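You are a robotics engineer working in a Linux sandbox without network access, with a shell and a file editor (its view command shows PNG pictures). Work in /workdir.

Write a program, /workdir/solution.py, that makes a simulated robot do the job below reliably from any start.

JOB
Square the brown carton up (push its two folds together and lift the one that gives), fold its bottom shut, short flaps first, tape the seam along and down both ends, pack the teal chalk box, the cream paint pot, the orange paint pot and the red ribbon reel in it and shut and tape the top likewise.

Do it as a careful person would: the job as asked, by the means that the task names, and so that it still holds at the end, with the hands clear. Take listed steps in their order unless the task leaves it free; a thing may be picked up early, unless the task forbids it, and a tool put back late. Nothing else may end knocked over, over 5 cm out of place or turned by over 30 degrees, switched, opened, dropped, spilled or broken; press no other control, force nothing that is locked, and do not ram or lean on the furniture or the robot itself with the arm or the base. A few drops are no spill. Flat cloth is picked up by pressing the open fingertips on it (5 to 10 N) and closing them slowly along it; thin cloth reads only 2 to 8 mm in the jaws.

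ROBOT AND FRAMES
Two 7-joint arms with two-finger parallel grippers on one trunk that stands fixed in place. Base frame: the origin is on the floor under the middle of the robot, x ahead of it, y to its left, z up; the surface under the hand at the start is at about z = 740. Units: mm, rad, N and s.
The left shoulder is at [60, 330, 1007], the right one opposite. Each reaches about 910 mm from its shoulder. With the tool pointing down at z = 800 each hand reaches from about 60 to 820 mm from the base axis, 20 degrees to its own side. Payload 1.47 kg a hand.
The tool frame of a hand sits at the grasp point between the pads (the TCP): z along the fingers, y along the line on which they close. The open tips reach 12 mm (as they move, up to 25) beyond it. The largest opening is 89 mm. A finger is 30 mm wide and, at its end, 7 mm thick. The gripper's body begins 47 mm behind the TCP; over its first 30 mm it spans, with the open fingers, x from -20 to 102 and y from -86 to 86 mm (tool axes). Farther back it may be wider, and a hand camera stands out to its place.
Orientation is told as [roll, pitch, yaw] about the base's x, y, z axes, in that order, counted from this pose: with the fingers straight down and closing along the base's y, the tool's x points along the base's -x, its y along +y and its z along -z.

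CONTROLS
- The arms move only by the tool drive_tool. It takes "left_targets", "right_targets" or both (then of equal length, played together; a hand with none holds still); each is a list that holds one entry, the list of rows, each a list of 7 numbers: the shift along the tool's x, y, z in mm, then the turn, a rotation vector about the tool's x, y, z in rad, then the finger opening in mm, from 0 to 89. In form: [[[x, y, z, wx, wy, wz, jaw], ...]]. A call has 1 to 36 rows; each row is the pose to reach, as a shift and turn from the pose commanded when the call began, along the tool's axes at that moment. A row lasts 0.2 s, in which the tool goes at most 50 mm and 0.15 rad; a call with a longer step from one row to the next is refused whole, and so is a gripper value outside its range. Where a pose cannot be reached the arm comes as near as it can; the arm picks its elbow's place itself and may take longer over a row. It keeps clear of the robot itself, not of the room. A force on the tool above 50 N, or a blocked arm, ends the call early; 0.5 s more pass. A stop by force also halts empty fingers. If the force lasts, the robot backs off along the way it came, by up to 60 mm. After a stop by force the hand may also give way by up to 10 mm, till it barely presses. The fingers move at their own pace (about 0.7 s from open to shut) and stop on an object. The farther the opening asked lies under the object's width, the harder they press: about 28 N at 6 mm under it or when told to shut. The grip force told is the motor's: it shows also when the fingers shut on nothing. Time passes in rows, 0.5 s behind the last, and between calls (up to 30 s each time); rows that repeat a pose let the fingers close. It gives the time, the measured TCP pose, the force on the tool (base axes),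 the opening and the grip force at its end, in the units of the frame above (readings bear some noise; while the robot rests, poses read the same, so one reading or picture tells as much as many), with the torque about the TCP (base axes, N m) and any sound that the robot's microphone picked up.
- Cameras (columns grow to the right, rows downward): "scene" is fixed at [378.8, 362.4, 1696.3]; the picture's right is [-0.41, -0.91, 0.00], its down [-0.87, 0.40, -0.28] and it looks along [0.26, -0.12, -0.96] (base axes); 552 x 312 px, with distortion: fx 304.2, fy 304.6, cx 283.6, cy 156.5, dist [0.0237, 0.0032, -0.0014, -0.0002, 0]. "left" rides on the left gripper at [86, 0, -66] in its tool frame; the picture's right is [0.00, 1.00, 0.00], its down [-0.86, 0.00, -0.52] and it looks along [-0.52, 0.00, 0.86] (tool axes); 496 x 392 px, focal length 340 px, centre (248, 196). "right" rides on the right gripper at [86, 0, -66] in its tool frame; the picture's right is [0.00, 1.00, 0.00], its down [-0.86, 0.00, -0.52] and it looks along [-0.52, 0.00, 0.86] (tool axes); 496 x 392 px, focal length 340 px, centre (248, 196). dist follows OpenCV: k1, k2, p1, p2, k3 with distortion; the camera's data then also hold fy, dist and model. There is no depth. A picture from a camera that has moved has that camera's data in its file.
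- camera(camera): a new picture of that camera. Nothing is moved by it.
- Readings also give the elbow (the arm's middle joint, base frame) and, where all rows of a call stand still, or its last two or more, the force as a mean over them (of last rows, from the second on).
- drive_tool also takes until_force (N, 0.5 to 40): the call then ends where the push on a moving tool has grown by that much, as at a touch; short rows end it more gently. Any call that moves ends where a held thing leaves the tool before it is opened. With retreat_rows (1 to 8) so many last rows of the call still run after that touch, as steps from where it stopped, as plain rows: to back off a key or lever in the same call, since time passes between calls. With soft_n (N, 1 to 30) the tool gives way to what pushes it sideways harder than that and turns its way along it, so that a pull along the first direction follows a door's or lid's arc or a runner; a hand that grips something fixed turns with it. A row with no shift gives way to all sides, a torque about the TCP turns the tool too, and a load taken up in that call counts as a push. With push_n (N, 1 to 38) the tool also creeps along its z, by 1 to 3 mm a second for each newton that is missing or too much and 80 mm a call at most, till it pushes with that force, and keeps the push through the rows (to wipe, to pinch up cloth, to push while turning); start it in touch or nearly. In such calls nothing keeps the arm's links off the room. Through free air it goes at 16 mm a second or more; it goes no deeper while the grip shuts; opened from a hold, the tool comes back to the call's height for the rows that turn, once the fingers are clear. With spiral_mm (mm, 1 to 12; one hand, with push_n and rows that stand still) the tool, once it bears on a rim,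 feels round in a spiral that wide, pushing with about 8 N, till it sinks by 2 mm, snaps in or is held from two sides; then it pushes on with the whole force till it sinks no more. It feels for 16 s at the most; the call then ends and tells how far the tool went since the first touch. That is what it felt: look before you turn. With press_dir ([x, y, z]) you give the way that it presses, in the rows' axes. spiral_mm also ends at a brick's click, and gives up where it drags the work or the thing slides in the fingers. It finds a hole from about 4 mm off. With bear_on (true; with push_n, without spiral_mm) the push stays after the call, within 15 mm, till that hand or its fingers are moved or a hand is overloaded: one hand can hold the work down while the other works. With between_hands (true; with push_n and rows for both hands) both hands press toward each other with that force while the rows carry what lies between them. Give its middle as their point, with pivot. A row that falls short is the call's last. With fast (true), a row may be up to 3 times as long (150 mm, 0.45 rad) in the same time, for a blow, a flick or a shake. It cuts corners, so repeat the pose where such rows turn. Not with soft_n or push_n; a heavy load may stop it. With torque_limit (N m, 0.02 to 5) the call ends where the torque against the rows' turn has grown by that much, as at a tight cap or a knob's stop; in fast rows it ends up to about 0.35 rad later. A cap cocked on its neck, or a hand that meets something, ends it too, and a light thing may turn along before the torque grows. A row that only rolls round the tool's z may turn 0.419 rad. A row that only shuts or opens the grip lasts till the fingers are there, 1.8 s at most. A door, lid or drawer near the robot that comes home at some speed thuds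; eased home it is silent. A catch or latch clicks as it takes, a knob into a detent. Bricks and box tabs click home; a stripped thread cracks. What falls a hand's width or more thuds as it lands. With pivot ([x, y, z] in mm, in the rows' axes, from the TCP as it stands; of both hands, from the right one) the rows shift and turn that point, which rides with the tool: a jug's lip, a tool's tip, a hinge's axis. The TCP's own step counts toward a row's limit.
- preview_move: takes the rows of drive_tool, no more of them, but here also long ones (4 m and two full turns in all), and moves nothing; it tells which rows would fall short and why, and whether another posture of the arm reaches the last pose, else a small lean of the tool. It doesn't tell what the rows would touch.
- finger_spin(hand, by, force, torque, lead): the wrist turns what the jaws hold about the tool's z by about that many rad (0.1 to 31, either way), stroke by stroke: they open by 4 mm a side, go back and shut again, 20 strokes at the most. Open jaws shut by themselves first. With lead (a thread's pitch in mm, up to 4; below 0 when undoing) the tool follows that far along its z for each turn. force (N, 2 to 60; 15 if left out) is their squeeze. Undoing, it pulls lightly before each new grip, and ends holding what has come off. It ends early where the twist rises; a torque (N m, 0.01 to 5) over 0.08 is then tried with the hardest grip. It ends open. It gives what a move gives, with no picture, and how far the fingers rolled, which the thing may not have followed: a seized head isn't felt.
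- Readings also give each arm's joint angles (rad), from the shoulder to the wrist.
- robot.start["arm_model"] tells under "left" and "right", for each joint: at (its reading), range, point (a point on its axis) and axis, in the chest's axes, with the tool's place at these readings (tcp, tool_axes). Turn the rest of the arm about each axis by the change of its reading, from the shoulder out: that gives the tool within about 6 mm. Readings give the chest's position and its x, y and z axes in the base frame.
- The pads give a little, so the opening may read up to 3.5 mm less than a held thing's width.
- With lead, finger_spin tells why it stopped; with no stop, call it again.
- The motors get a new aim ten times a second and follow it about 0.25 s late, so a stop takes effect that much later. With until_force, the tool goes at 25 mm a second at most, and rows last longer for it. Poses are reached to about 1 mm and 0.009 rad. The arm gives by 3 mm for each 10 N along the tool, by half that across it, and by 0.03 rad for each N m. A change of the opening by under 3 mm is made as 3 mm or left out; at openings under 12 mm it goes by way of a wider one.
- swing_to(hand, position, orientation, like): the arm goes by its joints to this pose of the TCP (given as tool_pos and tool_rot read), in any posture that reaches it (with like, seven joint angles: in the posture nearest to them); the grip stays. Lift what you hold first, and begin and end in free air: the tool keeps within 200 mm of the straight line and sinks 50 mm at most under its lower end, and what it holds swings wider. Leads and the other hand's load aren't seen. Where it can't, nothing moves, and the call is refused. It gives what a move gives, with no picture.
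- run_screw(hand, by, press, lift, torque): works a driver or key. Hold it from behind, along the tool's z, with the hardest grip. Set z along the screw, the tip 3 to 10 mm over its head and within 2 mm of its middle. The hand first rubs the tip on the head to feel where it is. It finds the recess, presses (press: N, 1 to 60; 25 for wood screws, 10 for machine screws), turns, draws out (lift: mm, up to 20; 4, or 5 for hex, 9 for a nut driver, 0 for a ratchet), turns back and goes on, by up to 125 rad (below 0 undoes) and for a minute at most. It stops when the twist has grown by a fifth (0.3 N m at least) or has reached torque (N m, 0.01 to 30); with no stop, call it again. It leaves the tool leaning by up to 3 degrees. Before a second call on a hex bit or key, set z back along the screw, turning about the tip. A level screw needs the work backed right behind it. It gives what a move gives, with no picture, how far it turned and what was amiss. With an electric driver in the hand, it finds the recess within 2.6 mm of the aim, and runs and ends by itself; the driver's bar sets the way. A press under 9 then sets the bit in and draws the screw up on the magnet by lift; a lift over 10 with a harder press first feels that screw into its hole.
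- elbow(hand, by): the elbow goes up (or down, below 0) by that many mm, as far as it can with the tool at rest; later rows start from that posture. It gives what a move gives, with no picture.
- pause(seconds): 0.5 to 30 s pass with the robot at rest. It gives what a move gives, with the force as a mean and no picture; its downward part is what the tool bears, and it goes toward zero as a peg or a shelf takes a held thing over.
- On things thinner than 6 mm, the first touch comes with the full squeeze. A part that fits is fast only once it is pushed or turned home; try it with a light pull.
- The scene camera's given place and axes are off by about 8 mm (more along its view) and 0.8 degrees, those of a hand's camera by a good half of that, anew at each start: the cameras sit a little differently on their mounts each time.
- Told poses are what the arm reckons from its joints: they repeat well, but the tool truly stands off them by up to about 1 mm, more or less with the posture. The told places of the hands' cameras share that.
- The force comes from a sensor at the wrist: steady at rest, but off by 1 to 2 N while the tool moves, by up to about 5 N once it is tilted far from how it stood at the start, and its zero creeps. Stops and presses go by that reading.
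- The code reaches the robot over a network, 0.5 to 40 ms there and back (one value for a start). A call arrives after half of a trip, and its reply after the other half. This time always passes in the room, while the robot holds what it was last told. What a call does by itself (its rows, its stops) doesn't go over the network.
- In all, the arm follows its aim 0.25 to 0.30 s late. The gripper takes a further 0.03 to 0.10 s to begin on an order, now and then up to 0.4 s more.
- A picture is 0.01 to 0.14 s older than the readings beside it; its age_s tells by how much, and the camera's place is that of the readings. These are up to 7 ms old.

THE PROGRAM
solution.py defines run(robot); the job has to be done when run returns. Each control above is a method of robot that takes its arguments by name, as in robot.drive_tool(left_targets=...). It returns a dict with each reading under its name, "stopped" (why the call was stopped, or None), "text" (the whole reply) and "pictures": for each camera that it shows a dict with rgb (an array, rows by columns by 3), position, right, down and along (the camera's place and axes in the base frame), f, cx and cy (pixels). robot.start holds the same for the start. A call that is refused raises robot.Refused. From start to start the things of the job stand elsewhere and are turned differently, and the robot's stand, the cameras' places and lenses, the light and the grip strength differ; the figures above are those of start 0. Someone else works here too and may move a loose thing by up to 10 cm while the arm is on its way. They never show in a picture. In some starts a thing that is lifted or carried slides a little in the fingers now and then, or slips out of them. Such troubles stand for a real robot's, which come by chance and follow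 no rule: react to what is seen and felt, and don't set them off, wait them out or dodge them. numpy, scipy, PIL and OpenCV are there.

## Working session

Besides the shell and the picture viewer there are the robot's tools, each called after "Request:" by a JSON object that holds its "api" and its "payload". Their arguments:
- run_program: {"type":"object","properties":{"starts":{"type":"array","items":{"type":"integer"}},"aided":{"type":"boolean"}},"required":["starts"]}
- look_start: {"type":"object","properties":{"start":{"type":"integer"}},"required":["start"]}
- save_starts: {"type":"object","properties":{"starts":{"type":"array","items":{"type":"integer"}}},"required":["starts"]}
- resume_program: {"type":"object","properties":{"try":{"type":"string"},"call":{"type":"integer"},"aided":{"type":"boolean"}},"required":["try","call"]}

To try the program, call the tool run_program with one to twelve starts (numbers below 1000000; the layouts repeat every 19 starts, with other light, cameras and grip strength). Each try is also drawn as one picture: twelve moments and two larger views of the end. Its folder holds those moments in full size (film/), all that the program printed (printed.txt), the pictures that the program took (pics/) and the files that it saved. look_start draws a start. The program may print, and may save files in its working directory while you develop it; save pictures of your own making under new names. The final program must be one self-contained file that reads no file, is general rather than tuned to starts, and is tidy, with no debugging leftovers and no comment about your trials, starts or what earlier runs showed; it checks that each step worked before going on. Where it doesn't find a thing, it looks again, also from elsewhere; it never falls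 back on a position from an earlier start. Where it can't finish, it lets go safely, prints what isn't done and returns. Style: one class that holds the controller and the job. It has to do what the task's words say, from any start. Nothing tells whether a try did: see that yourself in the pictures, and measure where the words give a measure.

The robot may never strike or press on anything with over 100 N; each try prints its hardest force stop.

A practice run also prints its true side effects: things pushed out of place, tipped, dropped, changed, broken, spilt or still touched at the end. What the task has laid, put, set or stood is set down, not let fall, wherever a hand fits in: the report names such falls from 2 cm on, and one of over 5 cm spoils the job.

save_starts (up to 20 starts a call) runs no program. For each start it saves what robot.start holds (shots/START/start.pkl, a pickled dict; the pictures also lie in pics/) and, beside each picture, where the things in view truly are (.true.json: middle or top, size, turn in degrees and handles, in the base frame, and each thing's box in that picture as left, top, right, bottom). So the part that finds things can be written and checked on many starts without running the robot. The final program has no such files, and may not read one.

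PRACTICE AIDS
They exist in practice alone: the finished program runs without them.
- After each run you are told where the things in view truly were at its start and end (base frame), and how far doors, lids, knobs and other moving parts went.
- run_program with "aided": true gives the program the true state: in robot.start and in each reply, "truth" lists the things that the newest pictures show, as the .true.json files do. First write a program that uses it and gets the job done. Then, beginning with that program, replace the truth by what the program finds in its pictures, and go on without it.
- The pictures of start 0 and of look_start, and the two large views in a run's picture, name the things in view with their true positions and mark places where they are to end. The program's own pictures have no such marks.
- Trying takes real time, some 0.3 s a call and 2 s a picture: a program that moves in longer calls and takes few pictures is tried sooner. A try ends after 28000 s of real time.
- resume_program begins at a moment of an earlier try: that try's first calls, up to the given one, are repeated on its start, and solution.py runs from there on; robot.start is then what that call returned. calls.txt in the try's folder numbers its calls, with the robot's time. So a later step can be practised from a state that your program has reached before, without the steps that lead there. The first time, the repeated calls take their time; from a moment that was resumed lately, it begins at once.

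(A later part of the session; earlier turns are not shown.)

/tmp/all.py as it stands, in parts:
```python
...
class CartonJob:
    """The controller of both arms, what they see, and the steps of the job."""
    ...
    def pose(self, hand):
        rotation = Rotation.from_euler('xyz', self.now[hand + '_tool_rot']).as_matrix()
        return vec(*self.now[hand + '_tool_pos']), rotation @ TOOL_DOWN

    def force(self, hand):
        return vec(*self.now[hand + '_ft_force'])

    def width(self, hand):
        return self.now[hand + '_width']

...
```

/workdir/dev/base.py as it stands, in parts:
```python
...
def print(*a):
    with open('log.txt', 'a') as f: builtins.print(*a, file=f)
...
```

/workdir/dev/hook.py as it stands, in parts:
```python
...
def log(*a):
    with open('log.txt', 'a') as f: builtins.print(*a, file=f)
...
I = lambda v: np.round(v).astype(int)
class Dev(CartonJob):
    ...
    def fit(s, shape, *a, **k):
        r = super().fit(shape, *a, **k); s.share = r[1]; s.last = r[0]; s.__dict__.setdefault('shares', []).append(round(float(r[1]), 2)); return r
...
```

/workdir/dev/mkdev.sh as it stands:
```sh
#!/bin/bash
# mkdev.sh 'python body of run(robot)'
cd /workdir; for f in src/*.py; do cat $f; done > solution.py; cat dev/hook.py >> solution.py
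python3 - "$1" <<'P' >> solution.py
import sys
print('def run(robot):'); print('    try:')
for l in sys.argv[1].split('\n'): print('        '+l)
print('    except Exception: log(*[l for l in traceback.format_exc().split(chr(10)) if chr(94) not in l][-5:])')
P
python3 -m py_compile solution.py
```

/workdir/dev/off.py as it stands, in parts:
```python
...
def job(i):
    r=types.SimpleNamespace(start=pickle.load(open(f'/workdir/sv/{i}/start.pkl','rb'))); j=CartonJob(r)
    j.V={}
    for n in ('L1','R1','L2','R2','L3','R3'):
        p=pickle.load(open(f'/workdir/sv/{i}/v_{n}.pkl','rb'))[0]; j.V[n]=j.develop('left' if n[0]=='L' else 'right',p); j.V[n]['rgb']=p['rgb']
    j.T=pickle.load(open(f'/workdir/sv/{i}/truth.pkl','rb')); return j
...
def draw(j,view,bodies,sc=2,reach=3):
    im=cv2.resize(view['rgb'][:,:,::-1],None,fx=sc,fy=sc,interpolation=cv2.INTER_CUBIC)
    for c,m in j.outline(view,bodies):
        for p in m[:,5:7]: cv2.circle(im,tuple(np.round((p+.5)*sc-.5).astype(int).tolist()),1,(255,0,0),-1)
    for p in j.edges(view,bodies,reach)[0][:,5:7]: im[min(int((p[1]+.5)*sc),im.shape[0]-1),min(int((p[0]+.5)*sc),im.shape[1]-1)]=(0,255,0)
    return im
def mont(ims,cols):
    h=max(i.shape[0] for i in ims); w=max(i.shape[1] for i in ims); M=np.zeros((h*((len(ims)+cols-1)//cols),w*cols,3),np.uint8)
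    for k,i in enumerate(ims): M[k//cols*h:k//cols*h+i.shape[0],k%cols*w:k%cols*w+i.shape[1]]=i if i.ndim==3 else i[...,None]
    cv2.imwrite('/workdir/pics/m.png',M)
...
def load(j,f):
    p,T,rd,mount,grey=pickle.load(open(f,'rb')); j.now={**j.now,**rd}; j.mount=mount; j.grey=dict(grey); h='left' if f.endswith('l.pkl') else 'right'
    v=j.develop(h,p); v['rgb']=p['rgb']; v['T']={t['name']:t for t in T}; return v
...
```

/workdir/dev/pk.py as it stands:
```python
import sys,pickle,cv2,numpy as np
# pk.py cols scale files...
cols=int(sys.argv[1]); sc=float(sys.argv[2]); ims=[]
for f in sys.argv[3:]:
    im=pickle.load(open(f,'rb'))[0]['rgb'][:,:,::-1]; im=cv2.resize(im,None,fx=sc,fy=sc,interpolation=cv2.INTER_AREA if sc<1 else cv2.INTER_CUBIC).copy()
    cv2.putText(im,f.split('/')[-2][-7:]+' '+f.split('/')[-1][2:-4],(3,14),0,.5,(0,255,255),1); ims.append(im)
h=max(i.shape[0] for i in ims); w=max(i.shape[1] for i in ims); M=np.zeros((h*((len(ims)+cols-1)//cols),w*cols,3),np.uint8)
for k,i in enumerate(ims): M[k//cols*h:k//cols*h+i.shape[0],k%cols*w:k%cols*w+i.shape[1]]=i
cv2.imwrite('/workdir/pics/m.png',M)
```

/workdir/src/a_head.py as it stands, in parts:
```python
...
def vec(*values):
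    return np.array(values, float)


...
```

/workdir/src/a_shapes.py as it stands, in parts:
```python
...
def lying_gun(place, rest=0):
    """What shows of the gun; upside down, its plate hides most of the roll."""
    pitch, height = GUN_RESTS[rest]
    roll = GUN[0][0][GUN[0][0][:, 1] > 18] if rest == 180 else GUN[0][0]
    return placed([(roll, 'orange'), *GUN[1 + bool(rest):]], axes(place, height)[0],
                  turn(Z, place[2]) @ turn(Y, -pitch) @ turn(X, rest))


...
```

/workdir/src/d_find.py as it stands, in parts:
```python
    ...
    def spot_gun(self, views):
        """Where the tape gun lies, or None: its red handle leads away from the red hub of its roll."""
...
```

```bash
cd /workdir; for r in runs/070_*; do echo == $r; awk '/shut OK/{f=1} f' $r/log.txt | grep -v 'check_carton\|SWING\|shut OK\|take_gun \[' | sed 's/ C\[.*//; s/array//; s/  */ /g; s/find tape gun/fg/' | cut -c1-170 | head -32; done
```

```text
== runs/070_start12
DROP out 0.5 [ 580 -213 1028]
#157 fg [683.7 -83.2 -93.3] tap[ 3 -1 1] 180 (([681, -82, 767]), -94.0, 176)
#171 fg [683.9 -83.5 266.6] tap[ 3 -1 1] 180 (([681, -82, 767]), -94.0, 176)
#180 slide 180 (([ 637, -163, 767]), -94.0, 176)
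#190 fg [ 639.6 -164.4 -93.5] tap[ 3 -1 1] 180 (([ 637, -163, 767]), -94.0, 176)
#200 fg [ 639.9 -164.3 266.5] tap[ 3 -1 0] 180 (([ 637, -163, 767]), -94.0, 176)
#209 lay_gun_home 180 (([ 518, -325, 769]), 18.0, 0)
#211 fg [ 519.9 -325.1 17.6] tap[2 0 0] 0 (([ 518, -325, 769]), 18.0, 0)
#213 fg [ 520.2 -325.1 17.6] tap[2 0 0] 0 (([ 518, -325, 769]), 18.0, 0)
#213 fetch_gun 0 (([ 518, -325, 769]), 18.0, 0)
#218 find_carton standing_tube [450.1 96.7 -6.1 90. 85.3 43.9] [0.69, 0.09, 0.07, 0.64, 0.48, 0.68, 0.34, 0.33, 0.68, 0.5]
 #230 drops<run l[ 330 249 1100] F[0. 0. 0.] w89 r[ 607 -49 1058] F[-1.7 -1.6 -1.1] w89 thud
DROP out 1 [ 607 -49 1058]
#252 find RAISED Unfinished("the tape gun wasn't found") 0.20 0.03
 try: r = inner(s, *a, **k) File "solution.py", line 960, in find raise Unfinished(f"the {name} wasn't found") <run_path>.Unfinished: the tape gun wasn't found 
== runs/070_start14
 #151 drops<run l[ 330 250 1101] F[ 0.2 -0.6 0.1] w89 r[ 557 -199 1028] F[-0.3 -0.2 -0.1] w89 thud
DROP out 0.5 [ 558 -199 1027]
#154 fg [431.3 -98.3 -54.6] tap[2 0 0] 0 (([429, -98, 769]), -55.0, 0)
#156 fg [431.5 -98.2 -54.6] tap[3 0 0] 0 (([429, -98, 769]), -55.0, 0)
#164 slide 0 (([ 474, -187, 769]), -55.0, 0)
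#166 fg [ 476.4 -187.4 -55.1] tap[2 0 0] 0 (([ 474, -187, 769]), -55.0, 0)
#168 fg [ 476.2 -187.5 -55.1] tap[2 0 0] 0 (([ 474, -187, 769]), -55.0, 0)
 #172 STOP lay_gun_home<fetch_gun stopped in row 19 (right hand): the held thing left the tool; the commanded pose is now th
#177 lay_gun_home 0 (([449, -21, 789]), -154.0, 90)
#193 fg [451. -23.7 205.5] tap[ 1 -3 0] 90 (([450, -21, 789]), -154.0, 90)
#213 find RAISED Unfinished("the tape gun wasn't found") 0.42 0.02
 try: r = inner(s, *a, **k) File "solution.py", line 960, in find raise Unfinished(f"the {name} wasn't found") <run_path>.Unfinished: the tape gun wasn't found 
== runs/070_start17
 #175 drops<run l[ 330 250 1100] F[ 0.1 0. -0.2] w89 r[ 650 -204 1029] F[ 0.5 -0.2 0.3] w89 thud
DROP out 0.5 [ 650 -204 1029]
#186 fg [ 743.8 -124. 293.8] tap[ 1 -1 0] 180 (([ 743, -123, 767]), -66.0, 176)
#196 fg [ 744.2 -124. -66.2] tap[ 1 -1 0] 180 (([ 743, -123, 767]), -66.0, 176)
#205 slide 180 (([ 713, -215, 767]), -66.0, 176)
#209 fg [ 714.2 -215. -65.8] tap[1 0 0] 180 (([ 713, -215, 767]), -66.0, 176)
#213 fg [ 714.5 -214.9 294.2] tap[1 0 0] 180 (([ 713, -215, 767]), -66.0, 176)
#222 lay_gun_home 180 (([ 635, -271, 769]), 17.0, 0)
#224 fg [ 636. -272.2 17.1] tap[ 1 -1 0] 0 (([ 635, -271, 769]), 17.0, 0)
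#226 fg [ 636.2 -272.5 17.1] tap[ 1 -2 0] 0 (([ 635, -271, 769]), 17.0, 0)
#226 fetch_gun 0 (([ 635, -271, 769]), 17.0, 0)
#231 find_carton standing_tube [512.2 46.1 -13.8 90.6 86. 43.7] [0.71, 0.49, 0.4, 0.74, 0.6]
 #245 drops<run l[ 330 250 1100] F[ 0.3 -0.1 -0.3] w89 r[ 647 -120 1057] F[ 0.6 -0.2 0.4] w89 thud
DROP out 1 [ 648 -119 1057]
#254 fg [674.3 -94.6 197.5] tap[-1 -1 0] -90 (([675, -94, 789]), -162.0, 90)
#262 fg [674.2 -94.8 197.7] tap[-1 -1 0] -90 (([675, -94, 789]), -162.0, 90)
#265 topple_gun -90 (([675, -94, 789]), -162.0, 90)
#269 fg [675.7 -96.9 197.7] tap[ 1 -3 0] -90 (([675, -94, 789]), -162.0, 90)
#273 fg [675.2 -97.1 197.7] tap[ 0 -3 0] -90 (([675, -94, 789]), -162.0, 90)
#276 topple_gun -90 (([675, -94, 789]), -162.0, 90)
#296 find RAISED Unfinished("the tape gun wasn't found") 0.23 0.01
 try: r = inner(s, *a, **k) File "solution.py", line 960, in find raise Unfinished(f"the {name} wasn't found") <run_path>.Unfinished: the tape gun wasn't found 
== runs/070_start18
#160 fg [ 491.9 -161.7 7.8] tap[1 0 0] 0 (([ 491, -162, 769]), 8.0, 0)
 #171 drops<run l[ 330 250 1100] F[ 0.4 0.2 -0.3] w89 r[ 560 -107 1029] F[ 0.1 0.1 -0.8] w89 thud
DROP out 0.5 [ 560 -107 1028]
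#174 fg [ 519.7 24.1 -143. ] tap[0 1 0] 0 (([520, 23, 769]), -143.0, 0)
#176 fg [ 519.4 24.8 -143. ] tap[-1 2 0] 0 (([520, 23, 769]), -143.0, 0)
#176 slide RAISED Unfinished('the tape gun is out of reach') 0.07 0.01
 self.ensure(room > 0 and self.fly(1000, **{hand: raised(way, 50)}), f"the {name} is out of reach") File "solution.py", line 623, in ensure raise Unfinished(trouble) <run
== runs/070_start8
 #157 drops<run l[ 330 250 1100] F[-0.2 -0.1 0.1] w89 r[ 653 -215 1028] F[ 0. -0.2 0.4] w89 thud
DROP out 0.5 [ 652 -216 1027]
#160 fg [ 617.2 -88.2 -104.1] tap[-1 -1 -2] 0 (([618, -87, 769]), -102.0, 0)
#162 fg [ 616.2 -87.5 -102.2] tap[-2 0 0] 0 (([618, -87, 769]), -102.0, 0)
#170 slide 0 (([ 640, -183, 769]), -102.0, 0)
#172 fg [ 637.6 -183.1 -101.5] tap[-2 0 1] 0 (([ 640, -183, 769]), -102.0, 0)
#174 fg [ 637.7 -183.5 -101.5] tap[-2 -1 0] 0 (([ 640, -183, 769]), -102.0, 0)
#183 slide 0 (([ 662, -277, 769]), -102.0, 0)
#185 fg [ 660.1 -277.9 -101.3] tap[-2 -1 1] 0 (([ 662, -277, 769]), -102.0, 0)
#187 fg [ 660.1 -278.1 -101.3] tap[-2 -1 1] 0 (([ 662, -277, 769]), -102.0, 0)
 #191 STOP lay_gun_home<fetch_gun stopped in row 19 (right hand): the held thing left the tool; the commanded pose is now th
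#197 lay_gun_home 0 (([690, -11, 769]), -143.0, 0)
#207 fg [ 687.5 -11.7 -142.9] tap[-2 -1 0] 0 (([690, -11, 769]), -143.0, 0)
#210 fg [ 687.6 -11.2 -142.9] tap[-2 0 0] 0 (([690, -11, 769]), -143.0, 0)
#219 slide 0 (([ 667, -109, 769]), -143.0, 0)
#221 fg [ 665. -108.6 -142.9] tap[-2 0 0] 0 (([ 667, -109, 769]), -143.0, 0)
#223 fg [ 665.1 -108.8 -142.9] tap[-2 0 0] 0 (([ 667, -109, 769]), -143.0, 0)
 #230 STOP lay_gun_home<fetch_gun stopped in row 20 (right hand): the held thing left the tool; the commanded pose is now th
#234 lay_gun_home 0 (([ 804, -191, 768]), -37.0, 174)
#244 fg [ 802.5 -188.9 322.3] tap[0 2 0] 180 (([ 803, -191, 767]), -38.0, 176)
#246 fg [ 805. -188.6 -37.4] tap[1 1 1] 180 (([ 804, -190, 767]), -38.0, 176)
#255 lay_gun_home 180 (([ 712, -287, 769]), 2.0, 0)
#257 fg [ 711.4 -288.5 1.9] tap[-1 -2 0] 0 (([ 712, -287, 769]), 2.0, 0)
#259 fg [ 711.5 -288.4 1.9] tap[ 0 -1 0] 0 (([ 712, -287, 769]), 2.0, 0)
#259 fetch_gun 0 (([ 712, -287, 769]), 2.0, 0)
#262 find_carton standing_tube [493.6 65.7 -6.4 90.1 86. 43.4] [0.68, 0.4, 0.38, 0.68, 0.61, 0.67, 0.41, 0.37, 0.68, 0.61]
 #274 drops<run l[ 330 250 1100] F[-0.1 -0.6 0.2] w89 r[ 651 -81 1058] F[-0.2 0.2 0.7] w89 thud
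DROP out 1 [ 651 -81 1057]
#277 fg [ 682.7 -120.9 162.8] tap[-2 -1 -1] -90 (([ 685, -120, 789]), 164.0, 90)
#279 fg [ 679.7 -121. 162.7] tap[-5 -1 -1] 90 (([ 685, -120, 789]), 164.0, 90)
#283 topple_gun 90 (([ 668, -273, 767]), -154.0, 176)
#287 fg [ 668.8 -277.9 206. ] tap[-1 -2 0] 180 (([ 670, -276, 767]), -154.0, 174)
```

```bash
cd /workdir; python3 - <<'E'
import pickle,glob,numpy as np,re
base={'teal':18,'cream':21,'orang':21,'red r':15.5}
for r in sorted(glob.glob('runs/06[4679]_*')):
    out=[]
    for f in sorted(glob.glob(r+'/v_*r.pkl')):
        P=pickle.load(open(f,'rb')); p=np.array(P[2]['left_tool_pos'])
        if 5<P[2]['left_width']<60:
            for t in P[1]:
                k=t['name'][:5].strip()
                if k in base and t['centre'][2]>900: out.append('%s%.0f'%(k[0],p[2]-t['centre'][2]-base[k]))
    L=open(r+'/log.txt').read()
    seats=re.findall(r'(?:take_gun \[[^\]]*\]|true) ([\d.]+) \[ ?(-[\d.]+)',L)
    gf=[pickle.load(open(f,'rb'))[2] for f in sorted(glob.glob(r+'/v_*r.pkl'))]; gf=[g['right_finger_force'] for g in gf if 15<g['right_width']<26]
    print(r[5:],out,[s[1] for s in seats],'grip',gf[:1],re.findall(r"Slipped\('the (\w+)",L))
E
```

```text
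064_start15 [] ['-56.1', '-56.', '-55.6', '-61.7', '-56.', '-56.', '-55.1', '-56.3'] grip [27.0] []
064_start16 [] [] grip [] []
064_start8 [] ['-55.4', '-55.5', '-55.7', '-56.', '-56.4', '-55.8', '-55.6', '-55.8'] grip [27.5] []
066_start15 ['t1', 'c-1', 'o0', 'r0'] ['-55.7', '-59.1', '-59.9', '-55.3', '-56.1', '-56.5'] grip [27.3] []
066_start16 ['t1', 'c1', 'o-1', 'r0'] ['-55.', '-54.5', '-55.1', '-54.9', '-55.1', '-55.9'] grip [27.1] []
067_start0 ['t0', 'c1', 'o1', 'r0'] ['-55.6', '-55.8', '-55.8', '-55.4', '-55.4', '-54.7', '-55.1', '-55.1', '-55.5', '-55.7'] grip [27.7] []
067_start13 ['t0', 'c2', 'o-0', 'r1'] ['-53.4', '-59.3', '-60.4', '-53.6', '-57.4', '-58.4'] grip [22.7] ['teal']
067_start2 ['t0', 'c-1', 'o0', 'r0'] ['-54.1', '-54.', '-54.8', '-54.1', '-54.3', '-53.3', '-53.8', '-59.1'] grip [26.9] []
067_start3 ['t0', 'c-1', 'o0', 'r0'] ['-54.8', '-54.7', '-55.9', '-55.3', '-55.3', '-54.7', '-55.5', '-55.5'] grip [27.3] []
067_start6 ['t0', 'c0', 'o1', 'r1'] ['-53.8', '-53.4', '-54.3', '-53.9', '-53.9', '-55.1'] grip [28.0] []
067_start7 [] ['-53.4', '-53.9', '-53.9', '-53.7', '-55.1', '-54.5', '-54.7', '-58.2', '-53.5', '-53.7', '-54.7', '-53.6'] grip [27.4] ['tape']
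069_start1 ['t-0', 'c0', 'o-0', 'r-0'] ['-56.1', '-56.1', '-57.3', '-58.4', '-58.5', '-59.7'] grip [19.6] ['tape']
069_start10 ['t-1', 'c0', 'o16'] ['-57.7', '-58.5', '-65.4'] grip [28.3] ['cream', 'cream']
069_start11 [] ['-54.9', '-55.3', '-53.8', '-54.1', '-55.6'] grip [27.5] ['tape']
069_start22 ['t-1', 'c-0', 'o0', 'r-0'] ['-56.4', '-56.5', '-57.5', '-55.5', '-55.8', '-56.9', '-55.6', '-55.6', '-56.4'] grip [24.2] ['tape']
069_start26 ['t-0', 'c0', 'o-0', 'r0'] ['-55.5', '-55.3', '-55.7', '-56.2', '-55.6', '-56.', '-54.7', '-54.8', '-55.3', '-55.8', '-55.8', '-56.2', '-55.4', '-55.', '-55.8'] grip [27.5] []
069_start4 ['t1', 'c1', 'o2', 'r-0'] ['-54.4', '-54.6', '-55.4', '-55.6', '-55.4', '-54.9', '-54.7', '-55.3'] grip [27.6] []
069_start5 ['t10', 't1', 'c-1', 'o1', 'r-0'] ['-55.6', '-55.1', '-56.1', '-52.5', '-52.4', '-56.3'] grip [27.0] ['teal']
069_start9 ['t0', 'c0', 'o0', 'r-0'] ['-54.5', '-54.7', '-55.', '-54.3', '-54.3', '-54.6'] grip [28.0] []
```

```bash
cd /workdir; tail -12 runs/070_start8/log.txt | sed 's/ C\[.*//; s/array//; s/  */ /g' | cut -c1-150; python3 dev/pk.py 3 0.85 $(ls runs/070_start12/v_23[3-9]r.pkl | head -2) $(ls runs/070_start14/v_19[3-9]r.pkl | head -2) $(ls runs/070_start17/v_24[7-9]r.pkl | head -1) $(ls runs/070_start17/v_25[3-4]r.pkl | tail -1) $(ls runs/070_start17/v_27[7-9]r.pkl | head -1) $(ls runs/070_start8/v_279r.pkl) $(ls runs/070_start17/v_17[7-9]r.pkl | head -1)
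```

```text
#299 find tape gun [ 594.1 -333.4 205.8] tap[-2 -1 0] 180 (([ 596, -332, 767]), -154.0, 176)
#301 find tape gun [ 594.3 -333.4 -154.2] tap[-2 -1 0] 180 (([ 596, -332, 767]), -154.0, 176)
#309 lay_gun_home 180 (([ 722, -287, 769]), 2.0, 0)
#311 find tape gun [ 720.9 -288.4 2.3] tap[-1 -1 0] 0 (([ 722, -287, 769]), 2.0, 0)
#313 find tape gun [ 721.1 -288.4 2.3] tap[-1 -1 0] 0 (([ 722, -287, 769]), 2.0, 0)
#313 fetch_gun 0 (([ 722, -287, 769]), 2.0, 0)
#316 find_carton standing_tube [493.7 65.8 -6.7 90.2 86. 43.4] [0.57, 0.38, 0.35, 0.57, 0.5, 0.57, 0.36, 0.35, 0.57, 0.5]
#326 take_gun [ 721.5 -289.5 2.2] 45.3 [-55.6 -17.5 -2.3]
 #328 drops<run l[ 330 250 1100] F[ 0.1 0.2 -0.2] w89 r[ 588 -214 1078] F[-0.3 0.2 0.1] w88 thud
DROP back 0.5 [ 587 -214 1077]
#349 find RAISED Unfinished("the tape gun wasn't found") 0.13 0.01
 try: r = inner(s, *a, **k) File "solution.py", line 960, in find raise Unfinished(f"the {name} wasn't found") <run_path>.Unfinished: the tape gun was
```

View /workdir/pics/m.png

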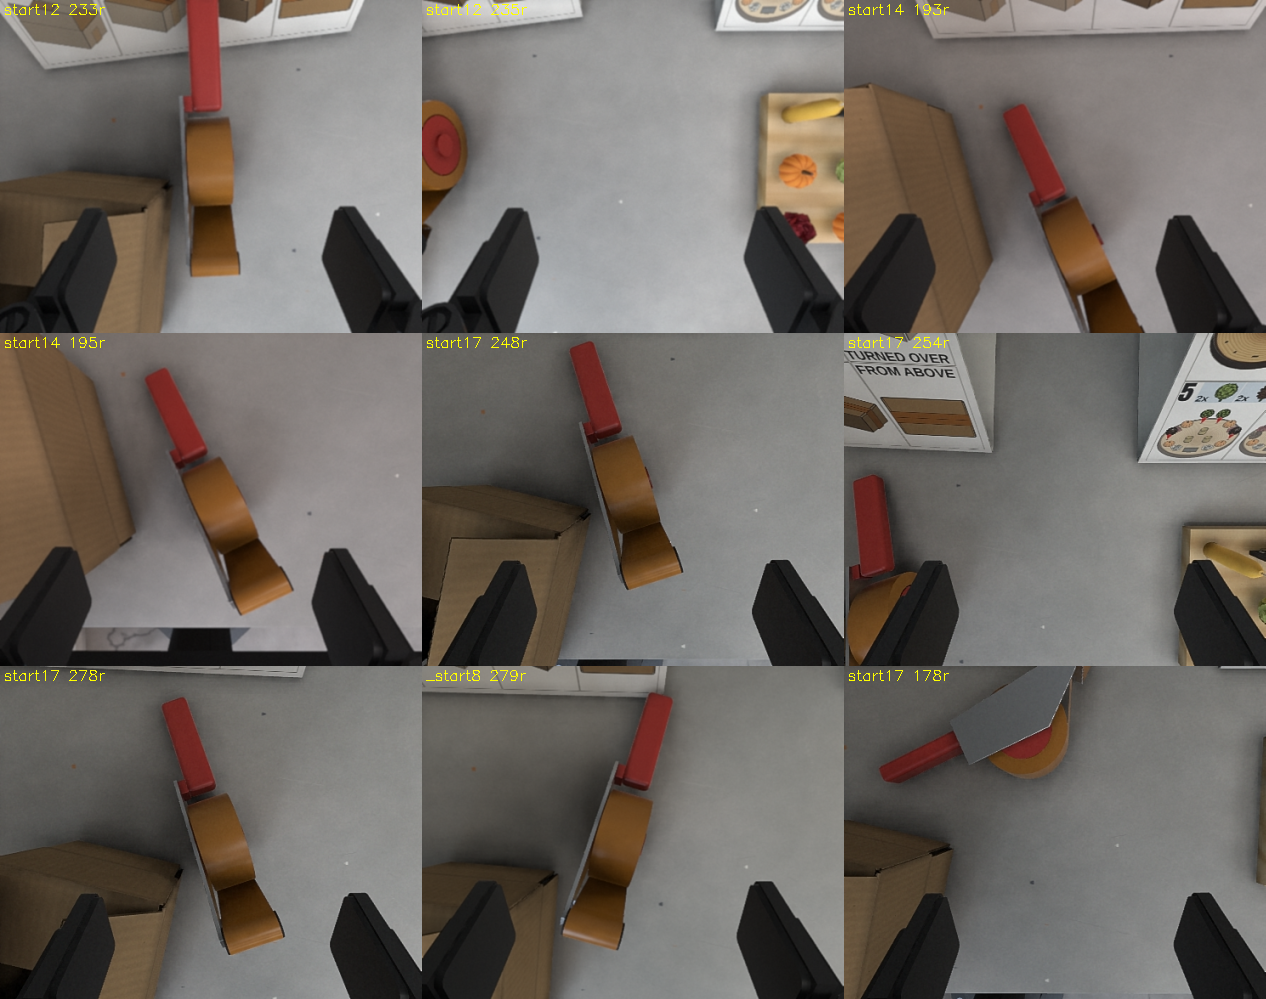

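```bash
cd /workdir; cat > dev/t22.py <<'E'
from off import *
ims=[]
for r,n in (('070_start12',233),('070_start14',193),('070_start14',195),('070_start17',248),('070_start17',278),('070_start8',279)):
    j=job(int(r.split('start')[1])); v=load(j,f'/workdir/runs/{r}/v_{n}r.pkl'); j.gun_home=1; sh=[]
    def spy(shape,*a,**k):
        r=CartonJob.fit(j,shape,*a,**k); sh.append((round(float(r[1]),2),shape,r[0])); return r
    j.fit=spy; T=v['T']['red tape gun']; d=vec(*T['centre'])-T['handles'][0]
    print(r,n,j.spot_gun([v]),j.gun_rest,[s[0] for s in sh],T['centre'],T['yaw'],'pitch %.1f'%np.degrees(np.arcsin(d[2]/np.linalg.norm(d))),T['foot_top_z'])
    ims.append(draw(j,v,lying_gun((*T['centre'][:2],T['yaw']),-90),1))
mont(ims,3)
E
cd dev; python3 t22.py; cd ..; cat >> dev/hook.py <<'E'
def trace(j, hand='right', n=2):
    pl = j.play
    def play(paths, **k):
        if 'until_force' in k or len(paths) > 1 or j.width(hand) > 30: return pl(paths, **k)
        rows = paths[hand]
        for i in range(0, len(rows), n):
            pl({hand: rows[i:i + n]}, **k); g = j.truth['red tape gun']; p, R = j.pose(hand)
            c = R.T @ (vec(*g['centre']) - p); h = R.T @ (vec(*g['handles'][0]) - p)
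            log(i, I(p), 'h', I(h), 'c', I(c), g['tilt'], j.force(hand), j.width(hand))
            if j.width(hand) < 10: raise KeyError
        return True
    j.play = play
E
dev/mkdev.sh "j=resumed(robot,'070_start14',168); trace(j); place=j.places['tape gun']
end = axes(place, GUN_HEIGHT)[0] + turn(Z, place[2]) @ HANDLE_END
j.lay_gun_home((end, tool(place[2], 0), 40))"
```

```text
070_start12 233 None 0 [0.4, 0.43, 0.47, 0.24, 0.44, 0.51] [620.0, -42.0, 804.0] -178.0 pitch -12.3 [737.0, 871.0]
070_start14 193 [451.  -23.7 205.5] 90 [0.24, 0.2, 0.24, 0.28, 0.62, 0.56] [450.0, -21.0, 789.0] -154.0 pitch 10.4 [676.0, 903.0]
070_start14 195 None 0 [0.19, 0.26, 0.27, 0.1, 0.53, 0.49] [450.0, -21.0, 789.0] -154.0 pitch 10.4 [676.0, 903.0]
070_start17 248 None 0 [0.13, 0.52, 0.46, 0.33, 0.25, 0.37] [675.0, -94.0, 789.0] -162.0 pitch 10.3 [676.0, 903.0]
070_start17 278 None 0 [0.28, 0.28, 0.28, 0.11, 0.38, 0.53] [675.0, -94.0, 789.0] -162.0 pitch 10.3 [676.0, 903.0]
070_start8 279 [ 679.7 -121.   162.7] 90 [0.19, 0.62, 0.54, 0.28, 0.28, 0.31] [685.0, -120.0, 789.0] 164.0 pitch 10.4 [676.0, 903.0]
```

View /workdir/pics/m.png

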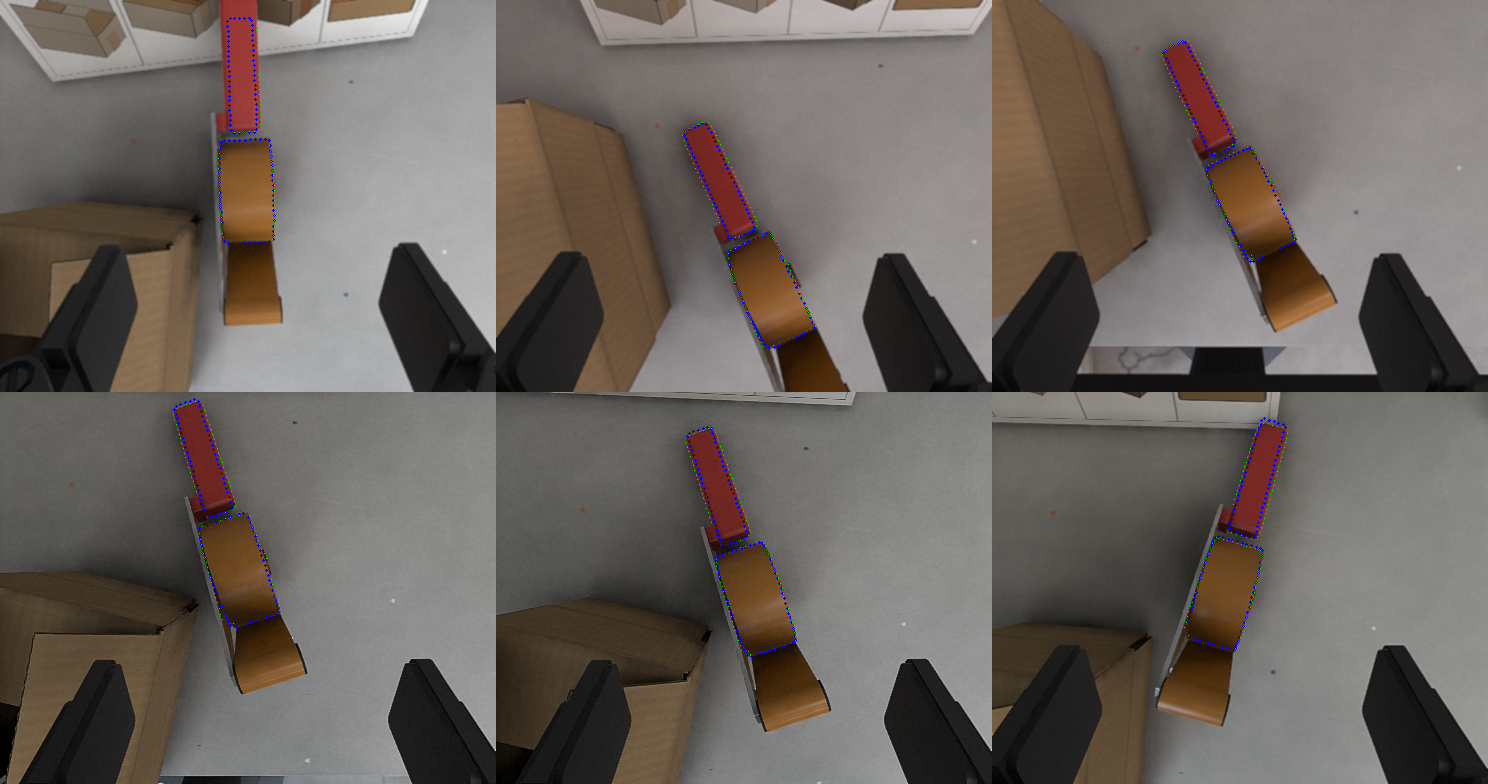

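Request:
{"api": "resume_program", "payload": {"try": "070_start14", "call": 168, "aided": true}}

```text
start 14: the program ran to its end; ended at 443 s after 48 calls; force stops 0; side effects: none; picture: runs/071_start14/film.png
truly, at the start (base frame, mm): brown carton middle [396.0, 70.0, 742.0], turned -58.0 degrees; teal chalk box middle [463.0, 308.0, 752.0], turned 37.0 degrees; brown carton inside top [361.0, 48.0, 818.0], turned -58.0 degrees; cream paint pot middle [397.0, 430.0, 767.0], turned 81.0 degrees; orange paint pot middle [563.0, 365.0, 767.0], turned 0.0 degrees; red ribbon reel middle [356.0, 345.0, 755.0], turned 35.0 degrees; brown carton left wall middle [378.0, 100.0, 748.0], turned to 2.0 degrees (shut 90.0, open 0.0); brown carton left bottom flap middle [308.0, 56.0, 748.0], turned to 0.0 degrees (shut 90.0, open 0.0); brown carton front bottom flap middle [323.0, 24.0, 742.0], turned to 0.0 degrees (shut 90.0, open 0.0); brown carton back wall middle [476.0, -56.0, 751.0], turned to 178.0 degrees (shut 90.0, open 0.0); brown carton left top flap middle [448.0, 144.0, 748.0], turned to 0.0 degrees (shut 90.0, open 0.0); brown carton back bottom flap middle [403.0, -102.0, 751.0], turned to 0.0 degrees (shut 90.0, open 0.0); brown carton front top flap middle [470.0, 116.0, 742.0], turned to 0.0 degrees (shut 90.0, open 0.0); brown carton back top flap middle [549.0, -10.0, 751.0], turned to 0.0 degrees (shut 90.0, open 0.0); red tape gun middle [482.0, -296.0, 769.0], turned 31.0 degrees
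truly, at the end (base frame, mm): brown carton middle [450.0, 65.0, 864.0], turned 1.0 degrees; teal chalk box middle [463.0, 308.0, 752.0], turned 37.0 degrees; brown carton inside top [449.0, 142.0, 906.0], turned 1.0 degrees; cream paint pot middle [397.0, 430.0, 767.0], turned 81.0 degrees; orange paint pot middle [563.0, 365.0, 767.0], turned 0.0 degrees; red ribbon reel middle [356.0, 345.0, 755.0], turned 35.0 degrees; brown carton back bottom flap middle [449.0, 194.0, 941.0], turned to 40.3 degrees (shut 90.0, open 0.0); brown carton left bottom flap middle [376.0, 141.0, 910.0], turned to 86.8 degrees (shut 90.0, open 0.0); brown carton front bottom flap middle [450.0, 93.0, 939.0], turned to 46.1 degrees (shut 90.0, open 0.0); red rose pick middle [425.0, -507.0, 777.0], turned -27.0 degrees; brown carton left wall middle [338.0, 141.0, 864.0], turned to 89.7 degrees (shut 90.0, open 0.0); brown carton back wall middle [449.0, 219.0, 864.0], turned to 90.3 degrees (shut 90.0, open 0.0); orange pumpkin pick middle [500.0, -508.0, 782.0], turned -121.0 degrees; red tape gun middle [511.0, -175.0, 767.0], turned -33.0 degrees; yellow taper candle middle [572.0, -508.0, 807.0], turned -90.0 degrees; brown carton right bottom flap middle [523.0, 143.0, 911.0], turned to 86.3 degrees (shut 90.0, open 0.0)
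truly, parts that move: brown carton left wall turns from 90 (shut) to 0 (open) degrees: 2 at the start, 2 to 135 on the way, 89.7 at the end; brown carton left bottom flap turns from 90 (shut) to 0 (open) degrees: 0 at the start, 0 to 90.8 on the way, 86.8 at the end; brown carton front bottom flap turns from 90 (shut) to 0 (open) degrees: 0 at the start, 0 to 85.2 on the way, 46.1 at the end; brown carton back wall turns from 90 (shut) to 0 (open) degrees: 178 at the start, 45 to 178 on the way, 90.3 at the end; brown carton left top flap turns from 90 (shut) to 0 (open) degrees: 0 at the start, 0 to 0 on the way, 0 at the end; brown carton back bottom flap turns from 90 (shut) to 0 (open) degrees: 0 at the start, 0 to 81.4 on the way, 40.3 at the end; brown carton front top flap turns from 90 (shut) to 0 (open) degrees: 0 at the start, -1.1 to 1.8 on the way, 0.3 at the end; brown carton back top flap turns from 90 (shut) to 0 (open) degrees: 0 at the start, 0 to 1.9 on the way, 1.1 at the end
```

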